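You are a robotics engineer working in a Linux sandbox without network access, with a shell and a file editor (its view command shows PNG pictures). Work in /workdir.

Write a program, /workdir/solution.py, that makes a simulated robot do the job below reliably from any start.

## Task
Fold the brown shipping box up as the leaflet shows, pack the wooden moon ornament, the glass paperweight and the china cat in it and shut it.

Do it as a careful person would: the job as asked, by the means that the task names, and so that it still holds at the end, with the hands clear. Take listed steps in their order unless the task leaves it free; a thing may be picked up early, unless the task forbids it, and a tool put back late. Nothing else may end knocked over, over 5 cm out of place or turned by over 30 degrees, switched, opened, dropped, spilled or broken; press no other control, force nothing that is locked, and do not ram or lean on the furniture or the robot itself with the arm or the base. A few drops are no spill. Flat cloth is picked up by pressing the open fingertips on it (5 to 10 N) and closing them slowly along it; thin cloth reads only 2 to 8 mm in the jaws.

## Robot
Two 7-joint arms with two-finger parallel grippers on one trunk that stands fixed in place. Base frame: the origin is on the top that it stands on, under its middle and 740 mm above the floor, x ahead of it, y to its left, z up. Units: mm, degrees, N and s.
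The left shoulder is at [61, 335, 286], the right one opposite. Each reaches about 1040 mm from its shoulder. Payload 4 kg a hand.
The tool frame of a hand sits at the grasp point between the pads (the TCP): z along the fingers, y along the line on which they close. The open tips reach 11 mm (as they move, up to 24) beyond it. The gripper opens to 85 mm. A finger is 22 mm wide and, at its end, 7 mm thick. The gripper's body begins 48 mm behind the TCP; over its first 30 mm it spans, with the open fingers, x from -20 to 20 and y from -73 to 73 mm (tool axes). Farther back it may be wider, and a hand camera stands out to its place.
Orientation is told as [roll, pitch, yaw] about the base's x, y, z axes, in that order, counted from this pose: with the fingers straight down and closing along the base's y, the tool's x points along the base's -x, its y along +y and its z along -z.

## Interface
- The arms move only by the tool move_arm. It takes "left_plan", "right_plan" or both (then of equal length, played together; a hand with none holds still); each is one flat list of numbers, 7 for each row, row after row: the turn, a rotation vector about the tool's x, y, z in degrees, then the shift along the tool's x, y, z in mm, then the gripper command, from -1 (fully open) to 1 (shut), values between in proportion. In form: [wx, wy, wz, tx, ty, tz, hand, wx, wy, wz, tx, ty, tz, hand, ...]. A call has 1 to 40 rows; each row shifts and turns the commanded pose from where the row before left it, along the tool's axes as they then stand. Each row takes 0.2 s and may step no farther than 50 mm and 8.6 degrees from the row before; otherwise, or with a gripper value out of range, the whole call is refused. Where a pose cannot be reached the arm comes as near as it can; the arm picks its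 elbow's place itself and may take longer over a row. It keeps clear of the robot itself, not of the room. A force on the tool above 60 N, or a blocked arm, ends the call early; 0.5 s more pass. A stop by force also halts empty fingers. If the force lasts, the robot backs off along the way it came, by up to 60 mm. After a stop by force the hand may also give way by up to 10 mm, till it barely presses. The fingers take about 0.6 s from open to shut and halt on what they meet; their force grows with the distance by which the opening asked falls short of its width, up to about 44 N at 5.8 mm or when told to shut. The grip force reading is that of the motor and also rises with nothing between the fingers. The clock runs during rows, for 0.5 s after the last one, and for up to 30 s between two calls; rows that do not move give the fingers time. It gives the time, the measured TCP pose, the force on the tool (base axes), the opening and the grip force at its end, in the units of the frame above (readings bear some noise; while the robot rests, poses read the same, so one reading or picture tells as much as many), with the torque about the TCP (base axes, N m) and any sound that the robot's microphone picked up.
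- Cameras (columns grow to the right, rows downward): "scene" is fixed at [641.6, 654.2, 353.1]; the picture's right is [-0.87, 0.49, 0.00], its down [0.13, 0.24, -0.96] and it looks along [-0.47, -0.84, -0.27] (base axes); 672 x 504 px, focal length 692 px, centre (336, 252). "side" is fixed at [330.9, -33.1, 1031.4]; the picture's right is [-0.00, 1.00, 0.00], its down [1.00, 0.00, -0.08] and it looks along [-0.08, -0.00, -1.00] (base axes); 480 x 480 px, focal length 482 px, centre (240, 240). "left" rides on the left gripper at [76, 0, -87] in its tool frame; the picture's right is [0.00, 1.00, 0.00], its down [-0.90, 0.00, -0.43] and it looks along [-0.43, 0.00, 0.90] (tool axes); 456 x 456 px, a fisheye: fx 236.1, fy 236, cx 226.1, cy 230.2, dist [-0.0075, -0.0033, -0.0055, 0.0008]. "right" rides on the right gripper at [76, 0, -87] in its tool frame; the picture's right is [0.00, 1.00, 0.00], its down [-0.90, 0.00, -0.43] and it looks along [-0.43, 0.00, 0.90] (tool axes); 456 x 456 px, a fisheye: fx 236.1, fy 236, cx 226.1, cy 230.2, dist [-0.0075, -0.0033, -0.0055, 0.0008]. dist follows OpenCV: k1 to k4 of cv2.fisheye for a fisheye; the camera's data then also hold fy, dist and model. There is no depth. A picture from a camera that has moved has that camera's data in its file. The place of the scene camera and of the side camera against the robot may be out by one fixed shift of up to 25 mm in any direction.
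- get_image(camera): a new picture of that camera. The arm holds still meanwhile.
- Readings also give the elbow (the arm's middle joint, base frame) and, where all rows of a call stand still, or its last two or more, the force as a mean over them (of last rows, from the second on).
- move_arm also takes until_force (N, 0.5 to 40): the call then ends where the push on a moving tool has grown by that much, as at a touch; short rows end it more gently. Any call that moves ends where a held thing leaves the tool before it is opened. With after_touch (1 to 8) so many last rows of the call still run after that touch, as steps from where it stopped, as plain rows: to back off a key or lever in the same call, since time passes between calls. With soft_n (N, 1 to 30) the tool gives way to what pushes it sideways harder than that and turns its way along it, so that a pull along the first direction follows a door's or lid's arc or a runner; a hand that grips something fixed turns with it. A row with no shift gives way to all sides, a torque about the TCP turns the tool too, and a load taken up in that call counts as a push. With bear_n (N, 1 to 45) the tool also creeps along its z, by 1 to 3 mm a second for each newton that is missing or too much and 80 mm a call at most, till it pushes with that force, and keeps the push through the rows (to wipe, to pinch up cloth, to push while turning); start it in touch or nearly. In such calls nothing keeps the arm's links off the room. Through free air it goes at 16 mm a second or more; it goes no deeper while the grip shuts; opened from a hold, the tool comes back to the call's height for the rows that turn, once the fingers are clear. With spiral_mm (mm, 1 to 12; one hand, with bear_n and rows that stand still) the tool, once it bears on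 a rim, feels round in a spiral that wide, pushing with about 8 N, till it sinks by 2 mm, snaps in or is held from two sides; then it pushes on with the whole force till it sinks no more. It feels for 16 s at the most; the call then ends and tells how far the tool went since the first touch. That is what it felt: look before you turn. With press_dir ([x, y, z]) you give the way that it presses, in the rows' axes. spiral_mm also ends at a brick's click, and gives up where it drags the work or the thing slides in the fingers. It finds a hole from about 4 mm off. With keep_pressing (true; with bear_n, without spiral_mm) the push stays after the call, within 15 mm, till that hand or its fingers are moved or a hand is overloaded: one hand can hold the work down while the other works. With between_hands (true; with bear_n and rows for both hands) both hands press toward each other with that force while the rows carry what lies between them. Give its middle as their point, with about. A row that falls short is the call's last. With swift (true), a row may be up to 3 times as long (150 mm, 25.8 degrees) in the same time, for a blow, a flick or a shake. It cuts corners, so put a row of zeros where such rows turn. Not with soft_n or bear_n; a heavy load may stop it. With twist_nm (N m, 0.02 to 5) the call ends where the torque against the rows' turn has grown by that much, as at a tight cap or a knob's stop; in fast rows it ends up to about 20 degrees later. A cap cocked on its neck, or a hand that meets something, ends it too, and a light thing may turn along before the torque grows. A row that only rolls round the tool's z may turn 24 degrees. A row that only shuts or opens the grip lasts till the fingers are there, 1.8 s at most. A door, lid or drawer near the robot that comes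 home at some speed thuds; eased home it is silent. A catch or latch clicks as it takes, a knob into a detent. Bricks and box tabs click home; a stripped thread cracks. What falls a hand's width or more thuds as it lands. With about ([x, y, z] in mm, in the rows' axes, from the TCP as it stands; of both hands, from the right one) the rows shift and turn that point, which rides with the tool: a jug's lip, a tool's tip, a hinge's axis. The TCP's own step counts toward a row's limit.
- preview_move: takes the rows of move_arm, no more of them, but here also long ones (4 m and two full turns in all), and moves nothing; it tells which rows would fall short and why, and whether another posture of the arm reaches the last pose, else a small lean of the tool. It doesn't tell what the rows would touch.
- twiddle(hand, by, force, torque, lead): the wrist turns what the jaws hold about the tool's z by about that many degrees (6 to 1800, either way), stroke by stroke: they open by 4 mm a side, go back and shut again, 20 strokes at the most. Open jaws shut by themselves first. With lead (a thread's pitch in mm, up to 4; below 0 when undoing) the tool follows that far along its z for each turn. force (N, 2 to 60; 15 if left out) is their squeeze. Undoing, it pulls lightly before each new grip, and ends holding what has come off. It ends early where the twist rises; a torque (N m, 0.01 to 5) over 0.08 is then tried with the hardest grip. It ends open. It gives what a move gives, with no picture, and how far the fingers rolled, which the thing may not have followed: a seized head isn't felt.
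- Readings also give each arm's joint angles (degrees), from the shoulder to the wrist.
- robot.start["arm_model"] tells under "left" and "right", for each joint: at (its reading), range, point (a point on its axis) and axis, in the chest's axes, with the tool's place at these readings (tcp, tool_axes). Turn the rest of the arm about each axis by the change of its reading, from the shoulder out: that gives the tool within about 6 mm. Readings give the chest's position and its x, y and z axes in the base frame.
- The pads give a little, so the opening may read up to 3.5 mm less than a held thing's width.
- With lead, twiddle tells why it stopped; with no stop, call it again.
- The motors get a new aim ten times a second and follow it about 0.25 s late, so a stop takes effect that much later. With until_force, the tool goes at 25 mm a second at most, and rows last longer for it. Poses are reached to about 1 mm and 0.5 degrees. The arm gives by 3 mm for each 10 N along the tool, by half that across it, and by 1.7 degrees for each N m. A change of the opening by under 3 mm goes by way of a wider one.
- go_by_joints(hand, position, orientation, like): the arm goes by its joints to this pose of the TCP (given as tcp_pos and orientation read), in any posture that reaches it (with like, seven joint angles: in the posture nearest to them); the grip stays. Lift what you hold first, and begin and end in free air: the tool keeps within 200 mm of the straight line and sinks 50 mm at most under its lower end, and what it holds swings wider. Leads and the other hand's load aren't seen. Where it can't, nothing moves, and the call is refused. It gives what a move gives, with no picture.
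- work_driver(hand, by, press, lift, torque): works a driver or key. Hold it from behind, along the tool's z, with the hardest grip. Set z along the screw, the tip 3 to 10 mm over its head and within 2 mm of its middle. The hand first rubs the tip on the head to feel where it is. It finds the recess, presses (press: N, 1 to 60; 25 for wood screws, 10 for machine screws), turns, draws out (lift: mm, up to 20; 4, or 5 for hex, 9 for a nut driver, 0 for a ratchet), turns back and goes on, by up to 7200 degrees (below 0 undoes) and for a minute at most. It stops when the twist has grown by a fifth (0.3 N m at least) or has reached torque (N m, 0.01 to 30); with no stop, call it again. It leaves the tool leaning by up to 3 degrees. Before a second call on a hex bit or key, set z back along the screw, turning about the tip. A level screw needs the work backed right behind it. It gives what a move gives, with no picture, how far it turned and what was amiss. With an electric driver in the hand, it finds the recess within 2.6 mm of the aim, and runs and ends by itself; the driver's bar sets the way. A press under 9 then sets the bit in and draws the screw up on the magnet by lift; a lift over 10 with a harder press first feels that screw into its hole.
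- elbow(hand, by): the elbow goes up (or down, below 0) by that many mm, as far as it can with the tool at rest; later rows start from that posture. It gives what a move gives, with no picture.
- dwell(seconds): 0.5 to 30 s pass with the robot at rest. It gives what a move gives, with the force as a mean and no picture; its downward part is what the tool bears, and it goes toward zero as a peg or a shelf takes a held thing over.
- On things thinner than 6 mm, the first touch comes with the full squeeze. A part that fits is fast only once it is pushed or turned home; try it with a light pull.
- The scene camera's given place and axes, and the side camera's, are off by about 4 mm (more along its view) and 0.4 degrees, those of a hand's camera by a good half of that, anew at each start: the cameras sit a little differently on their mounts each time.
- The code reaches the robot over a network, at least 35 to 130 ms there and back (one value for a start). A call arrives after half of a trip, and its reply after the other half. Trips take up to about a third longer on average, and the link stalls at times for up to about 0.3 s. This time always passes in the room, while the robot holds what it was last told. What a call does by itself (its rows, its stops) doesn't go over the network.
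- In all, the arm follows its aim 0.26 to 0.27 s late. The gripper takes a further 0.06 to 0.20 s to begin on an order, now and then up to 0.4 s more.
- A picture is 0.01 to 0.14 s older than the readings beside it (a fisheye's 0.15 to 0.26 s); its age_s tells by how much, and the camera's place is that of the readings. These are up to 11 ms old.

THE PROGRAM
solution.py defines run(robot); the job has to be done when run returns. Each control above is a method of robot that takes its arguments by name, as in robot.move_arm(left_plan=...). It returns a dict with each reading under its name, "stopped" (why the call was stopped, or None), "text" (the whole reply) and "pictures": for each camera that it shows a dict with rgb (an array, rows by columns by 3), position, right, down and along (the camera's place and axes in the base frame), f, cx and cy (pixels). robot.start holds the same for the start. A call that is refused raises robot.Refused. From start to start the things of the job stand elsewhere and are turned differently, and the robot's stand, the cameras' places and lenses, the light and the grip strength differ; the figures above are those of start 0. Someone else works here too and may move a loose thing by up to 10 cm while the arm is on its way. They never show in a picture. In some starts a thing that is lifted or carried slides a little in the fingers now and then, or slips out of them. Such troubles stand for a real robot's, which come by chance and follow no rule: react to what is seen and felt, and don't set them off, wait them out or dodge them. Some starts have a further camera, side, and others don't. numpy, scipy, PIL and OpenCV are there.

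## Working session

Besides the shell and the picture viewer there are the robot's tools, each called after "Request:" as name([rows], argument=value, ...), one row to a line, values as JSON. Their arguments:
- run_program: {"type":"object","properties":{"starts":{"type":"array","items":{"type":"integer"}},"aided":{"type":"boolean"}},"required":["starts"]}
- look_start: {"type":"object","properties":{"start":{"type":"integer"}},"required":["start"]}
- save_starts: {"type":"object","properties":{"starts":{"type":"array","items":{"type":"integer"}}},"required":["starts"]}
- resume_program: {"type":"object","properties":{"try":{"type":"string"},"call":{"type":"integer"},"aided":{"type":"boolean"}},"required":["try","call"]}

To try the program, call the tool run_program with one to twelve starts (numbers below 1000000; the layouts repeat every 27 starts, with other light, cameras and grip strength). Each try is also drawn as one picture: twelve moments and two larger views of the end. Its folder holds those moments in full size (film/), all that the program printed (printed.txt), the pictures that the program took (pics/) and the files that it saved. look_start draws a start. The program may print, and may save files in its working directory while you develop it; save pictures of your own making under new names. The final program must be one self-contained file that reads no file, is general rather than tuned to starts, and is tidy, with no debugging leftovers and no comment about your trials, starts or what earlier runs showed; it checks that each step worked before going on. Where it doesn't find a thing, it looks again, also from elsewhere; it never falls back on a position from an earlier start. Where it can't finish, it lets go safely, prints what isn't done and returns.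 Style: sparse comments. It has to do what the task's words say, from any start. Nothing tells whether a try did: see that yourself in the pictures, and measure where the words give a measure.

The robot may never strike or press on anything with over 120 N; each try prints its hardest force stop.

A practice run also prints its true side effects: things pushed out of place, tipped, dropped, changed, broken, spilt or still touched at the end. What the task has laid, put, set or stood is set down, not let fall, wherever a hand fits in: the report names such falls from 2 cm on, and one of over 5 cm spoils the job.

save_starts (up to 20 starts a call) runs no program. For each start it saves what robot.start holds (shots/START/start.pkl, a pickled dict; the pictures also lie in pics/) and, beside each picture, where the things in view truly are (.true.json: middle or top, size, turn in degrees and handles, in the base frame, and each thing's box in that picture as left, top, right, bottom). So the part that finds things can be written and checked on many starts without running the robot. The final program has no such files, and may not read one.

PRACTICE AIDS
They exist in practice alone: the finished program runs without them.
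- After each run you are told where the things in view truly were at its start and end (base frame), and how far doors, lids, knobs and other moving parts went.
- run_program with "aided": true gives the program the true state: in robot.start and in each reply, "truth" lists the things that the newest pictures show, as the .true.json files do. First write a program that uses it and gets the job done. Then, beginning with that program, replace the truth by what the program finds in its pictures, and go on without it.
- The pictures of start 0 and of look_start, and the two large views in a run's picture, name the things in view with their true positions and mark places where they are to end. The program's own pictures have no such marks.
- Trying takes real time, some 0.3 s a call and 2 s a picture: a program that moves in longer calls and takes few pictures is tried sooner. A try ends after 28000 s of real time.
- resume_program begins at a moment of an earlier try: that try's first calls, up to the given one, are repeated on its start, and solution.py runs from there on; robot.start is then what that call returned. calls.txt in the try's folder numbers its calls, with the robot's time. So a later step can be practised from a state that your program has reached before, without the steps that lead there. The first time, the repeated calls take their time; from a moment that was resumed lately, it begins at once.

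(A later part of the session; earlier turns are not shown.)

View /workdir/runs/094_start554/film.png

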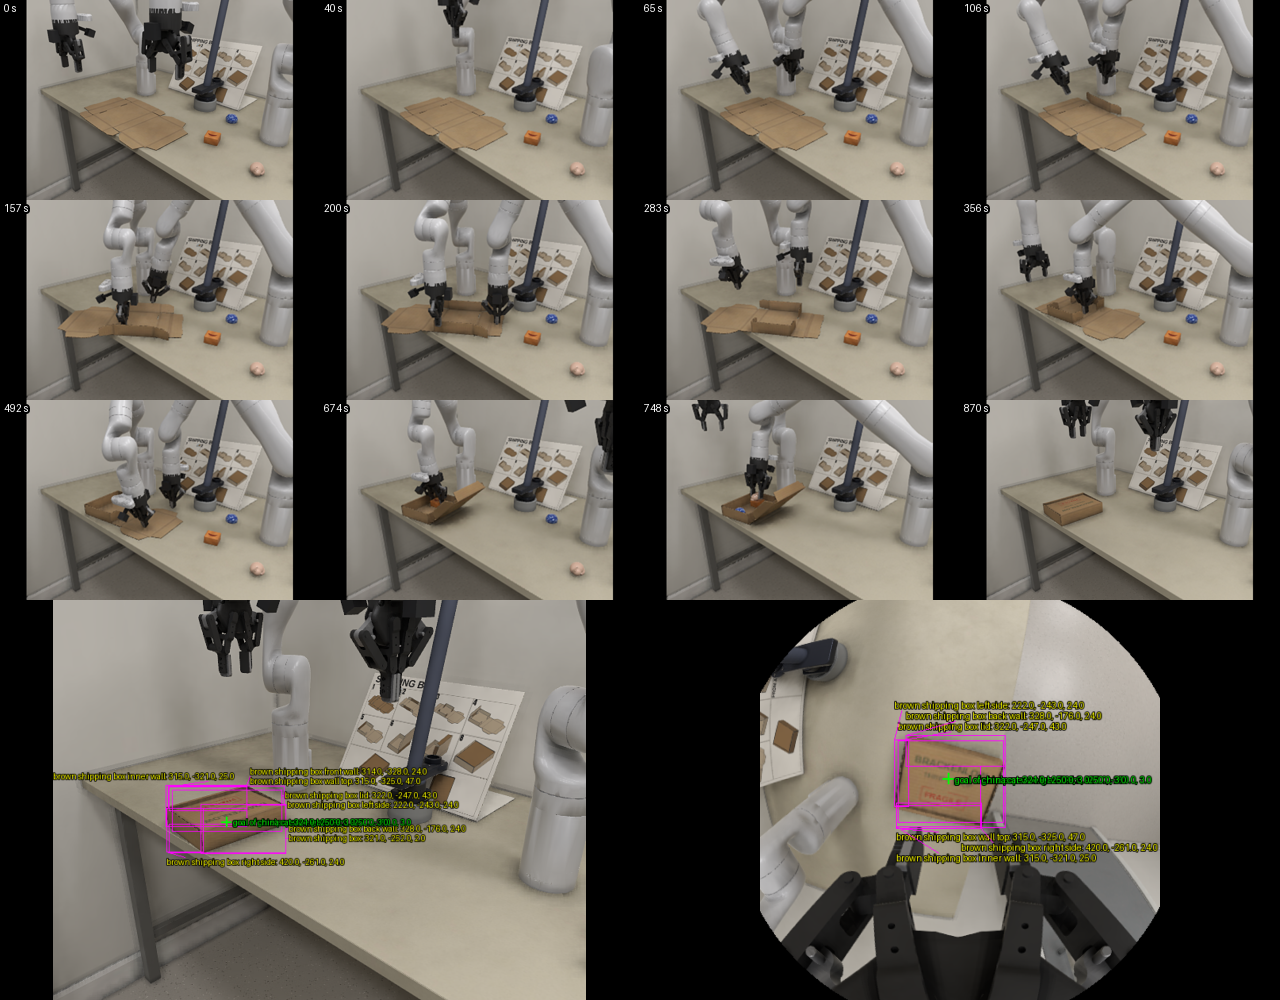

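View /workdir/runs/094_start555/film.png

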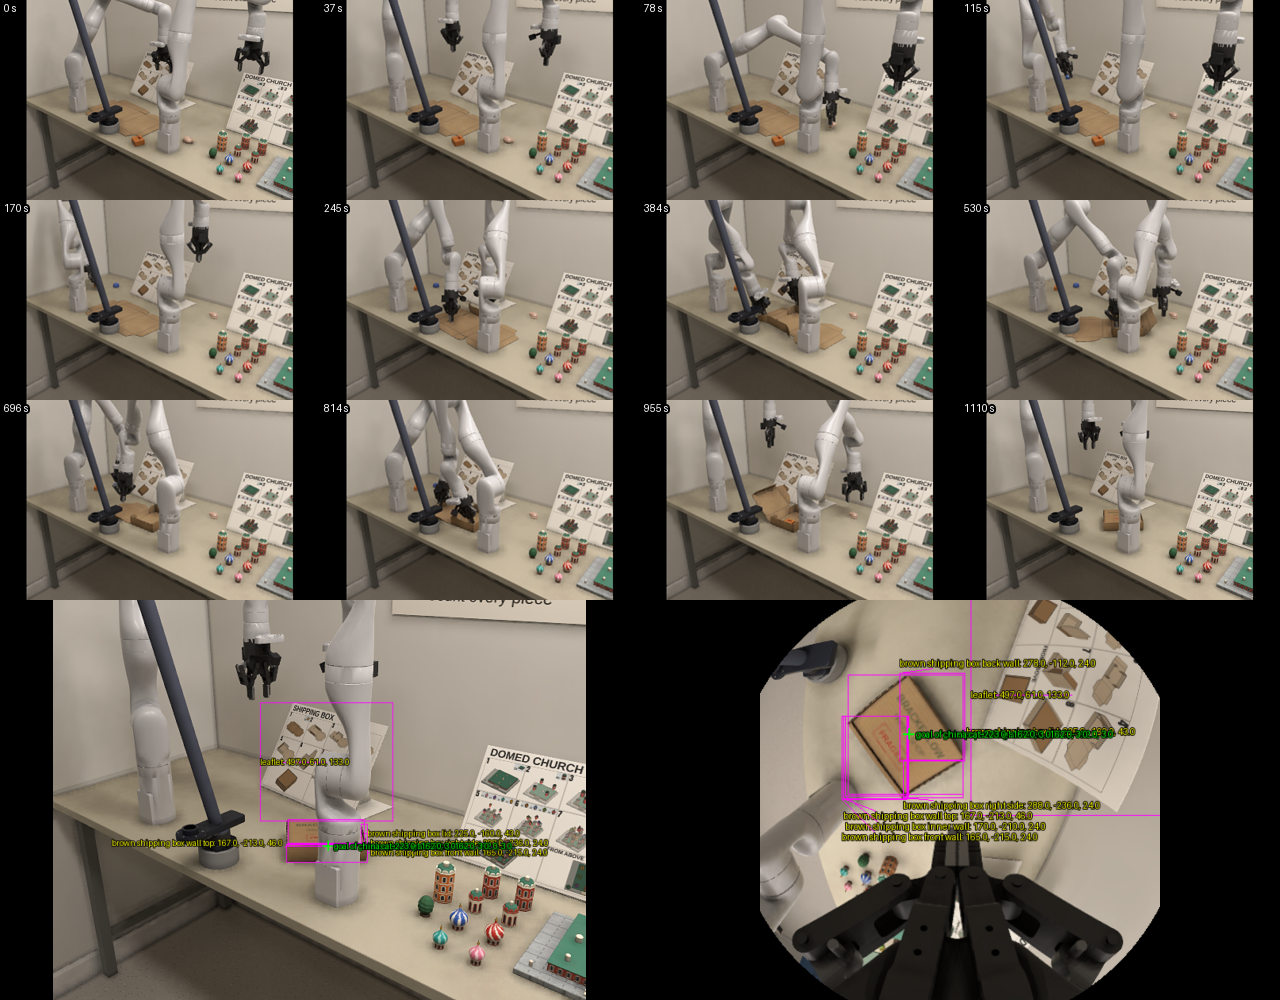

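```bash
cd /workdir && for s in 554 555; do echo == $s; cat runs/094_start$s/printed.txt | tail -20; ls runs/094_start$s/pics | grep png | tail -12; done
```

```text
== 554
The box is folded, packed and shut.
587_left.png
588_right.png
596_left.png
597_right.png
604_left.png
605_right.png
621_left.png
622_right.png
625_left.png
626_right.png
642_left.png
643_right.png
== 555
The box is folded, packed and shut.
755_left.png
756_right.png
764_left.png
765_right.png
771_left.png
772_right.png
788_left.png
789_right.png
794_left.png
795_right.png
812_left.png
813_right.png
```

```bash
cd /workdir && python3 - <<'E'
import glob
from PIL import Image, ImageDraw
rows=[]
for s in (554,555):
    fs=sorted([f for f in glob.glob(f'runs/094_start{s}/pics/*') if f.endswith(('.png','.jpg'))])[-8:]
    rows.append(fs)
W=Image.new('RGB',(4*400,4*400))
for r,fs in enumerate(rows):
    for i,f in enumerate(fs):
        im=Image.open(f).convert('RGB').resize((400,400))
        ImageDraw.Draw(im).text((4,4),f[9:],fill=(255,255,0))
        W.paste(im,((i%4)*400,(2*r+i//4)*400))
W.save('/tmp/last.png')
E
```

```text
(no output)
```

View /tmp/last.png

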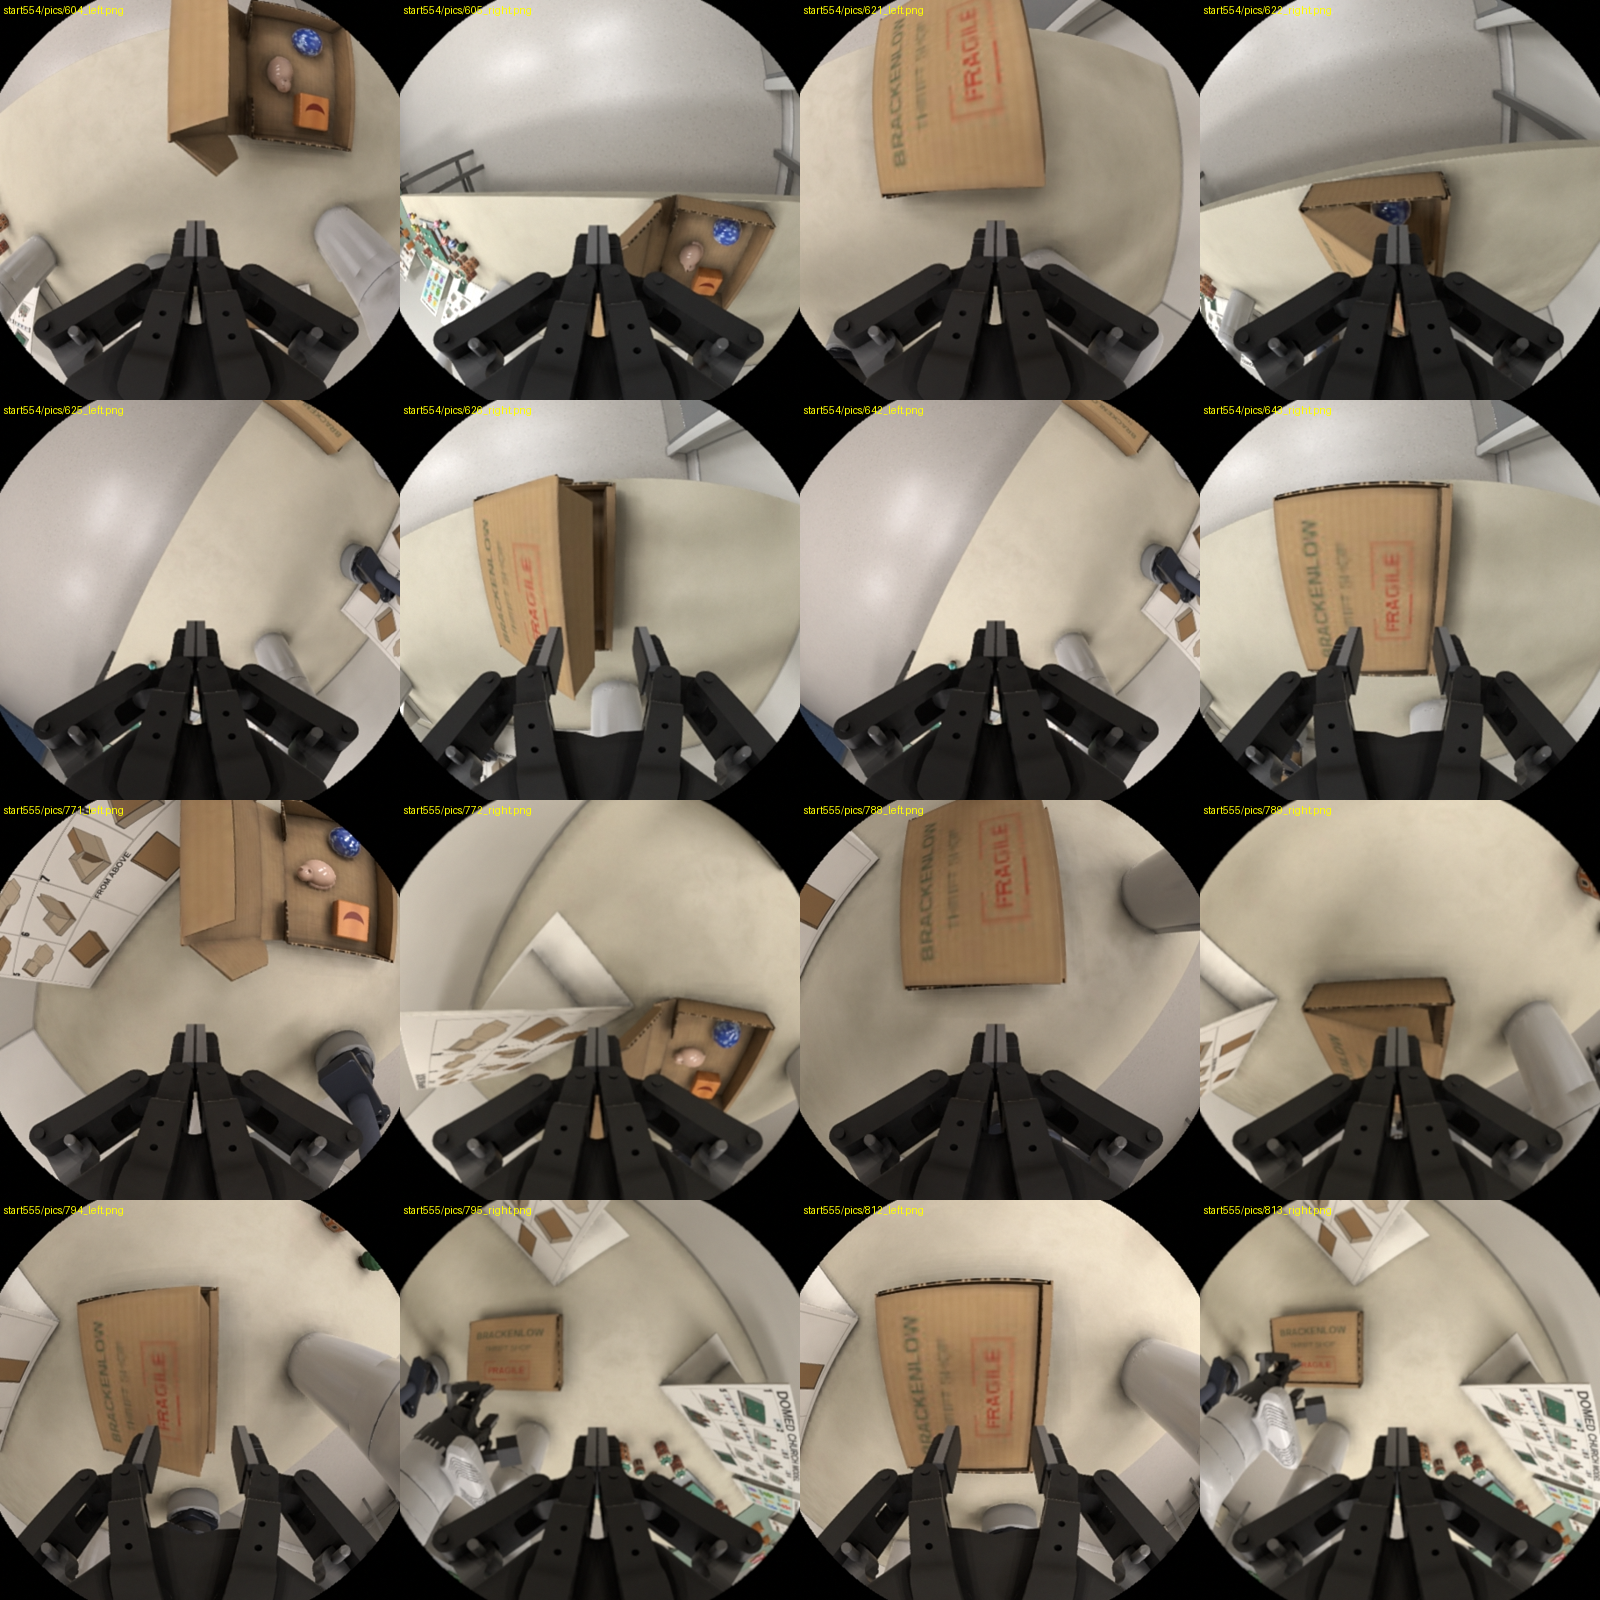

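```bash
cd /workdir && cmp solution.py runs/094_start555/solution.py && echo "identical to tried file"; python3 -m py_compile solution.py && echo compiles; grep -nE "^(import|from) " solution.py; grep -nE "\bopen\(|pickle|imwrite|imread|\.save\(|np\.load|truth|DEBUG|TODO|start [0-9]|run 0" solution.py; grep -n "print(" solution.py
```

```text
identical to tried file
compiles
6:import re
7:from collections import Counter
8:from contextlib import suppress
9:from functools import cached_property
10:from itertools import product
11:from types import SimpleNamespace
13:import cv2
14:import numpy as np
15:from scipy import ndimage
16:from scipy.sparse.csgraph import connected_components, dijkstra
17:from scipy.spatial import cKDTree
18:from scipy.spatial.transform import Rotation
1271:            print(f'While {self.name}: {trouble}.')
1785:            print(f'While {self.name}: {trouble}.')
2329:            print(f'Looking again, as {trouble}.')
2365:            print(f'While looking again: {trouble}.')
2374:        print('The box is folded, packed and shut.')
2377:        print(f'Stopped, as {trouble}. Not done: {left}.')
2381:        print(f'The hands could not be drawn back, as {trouble}.')
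```

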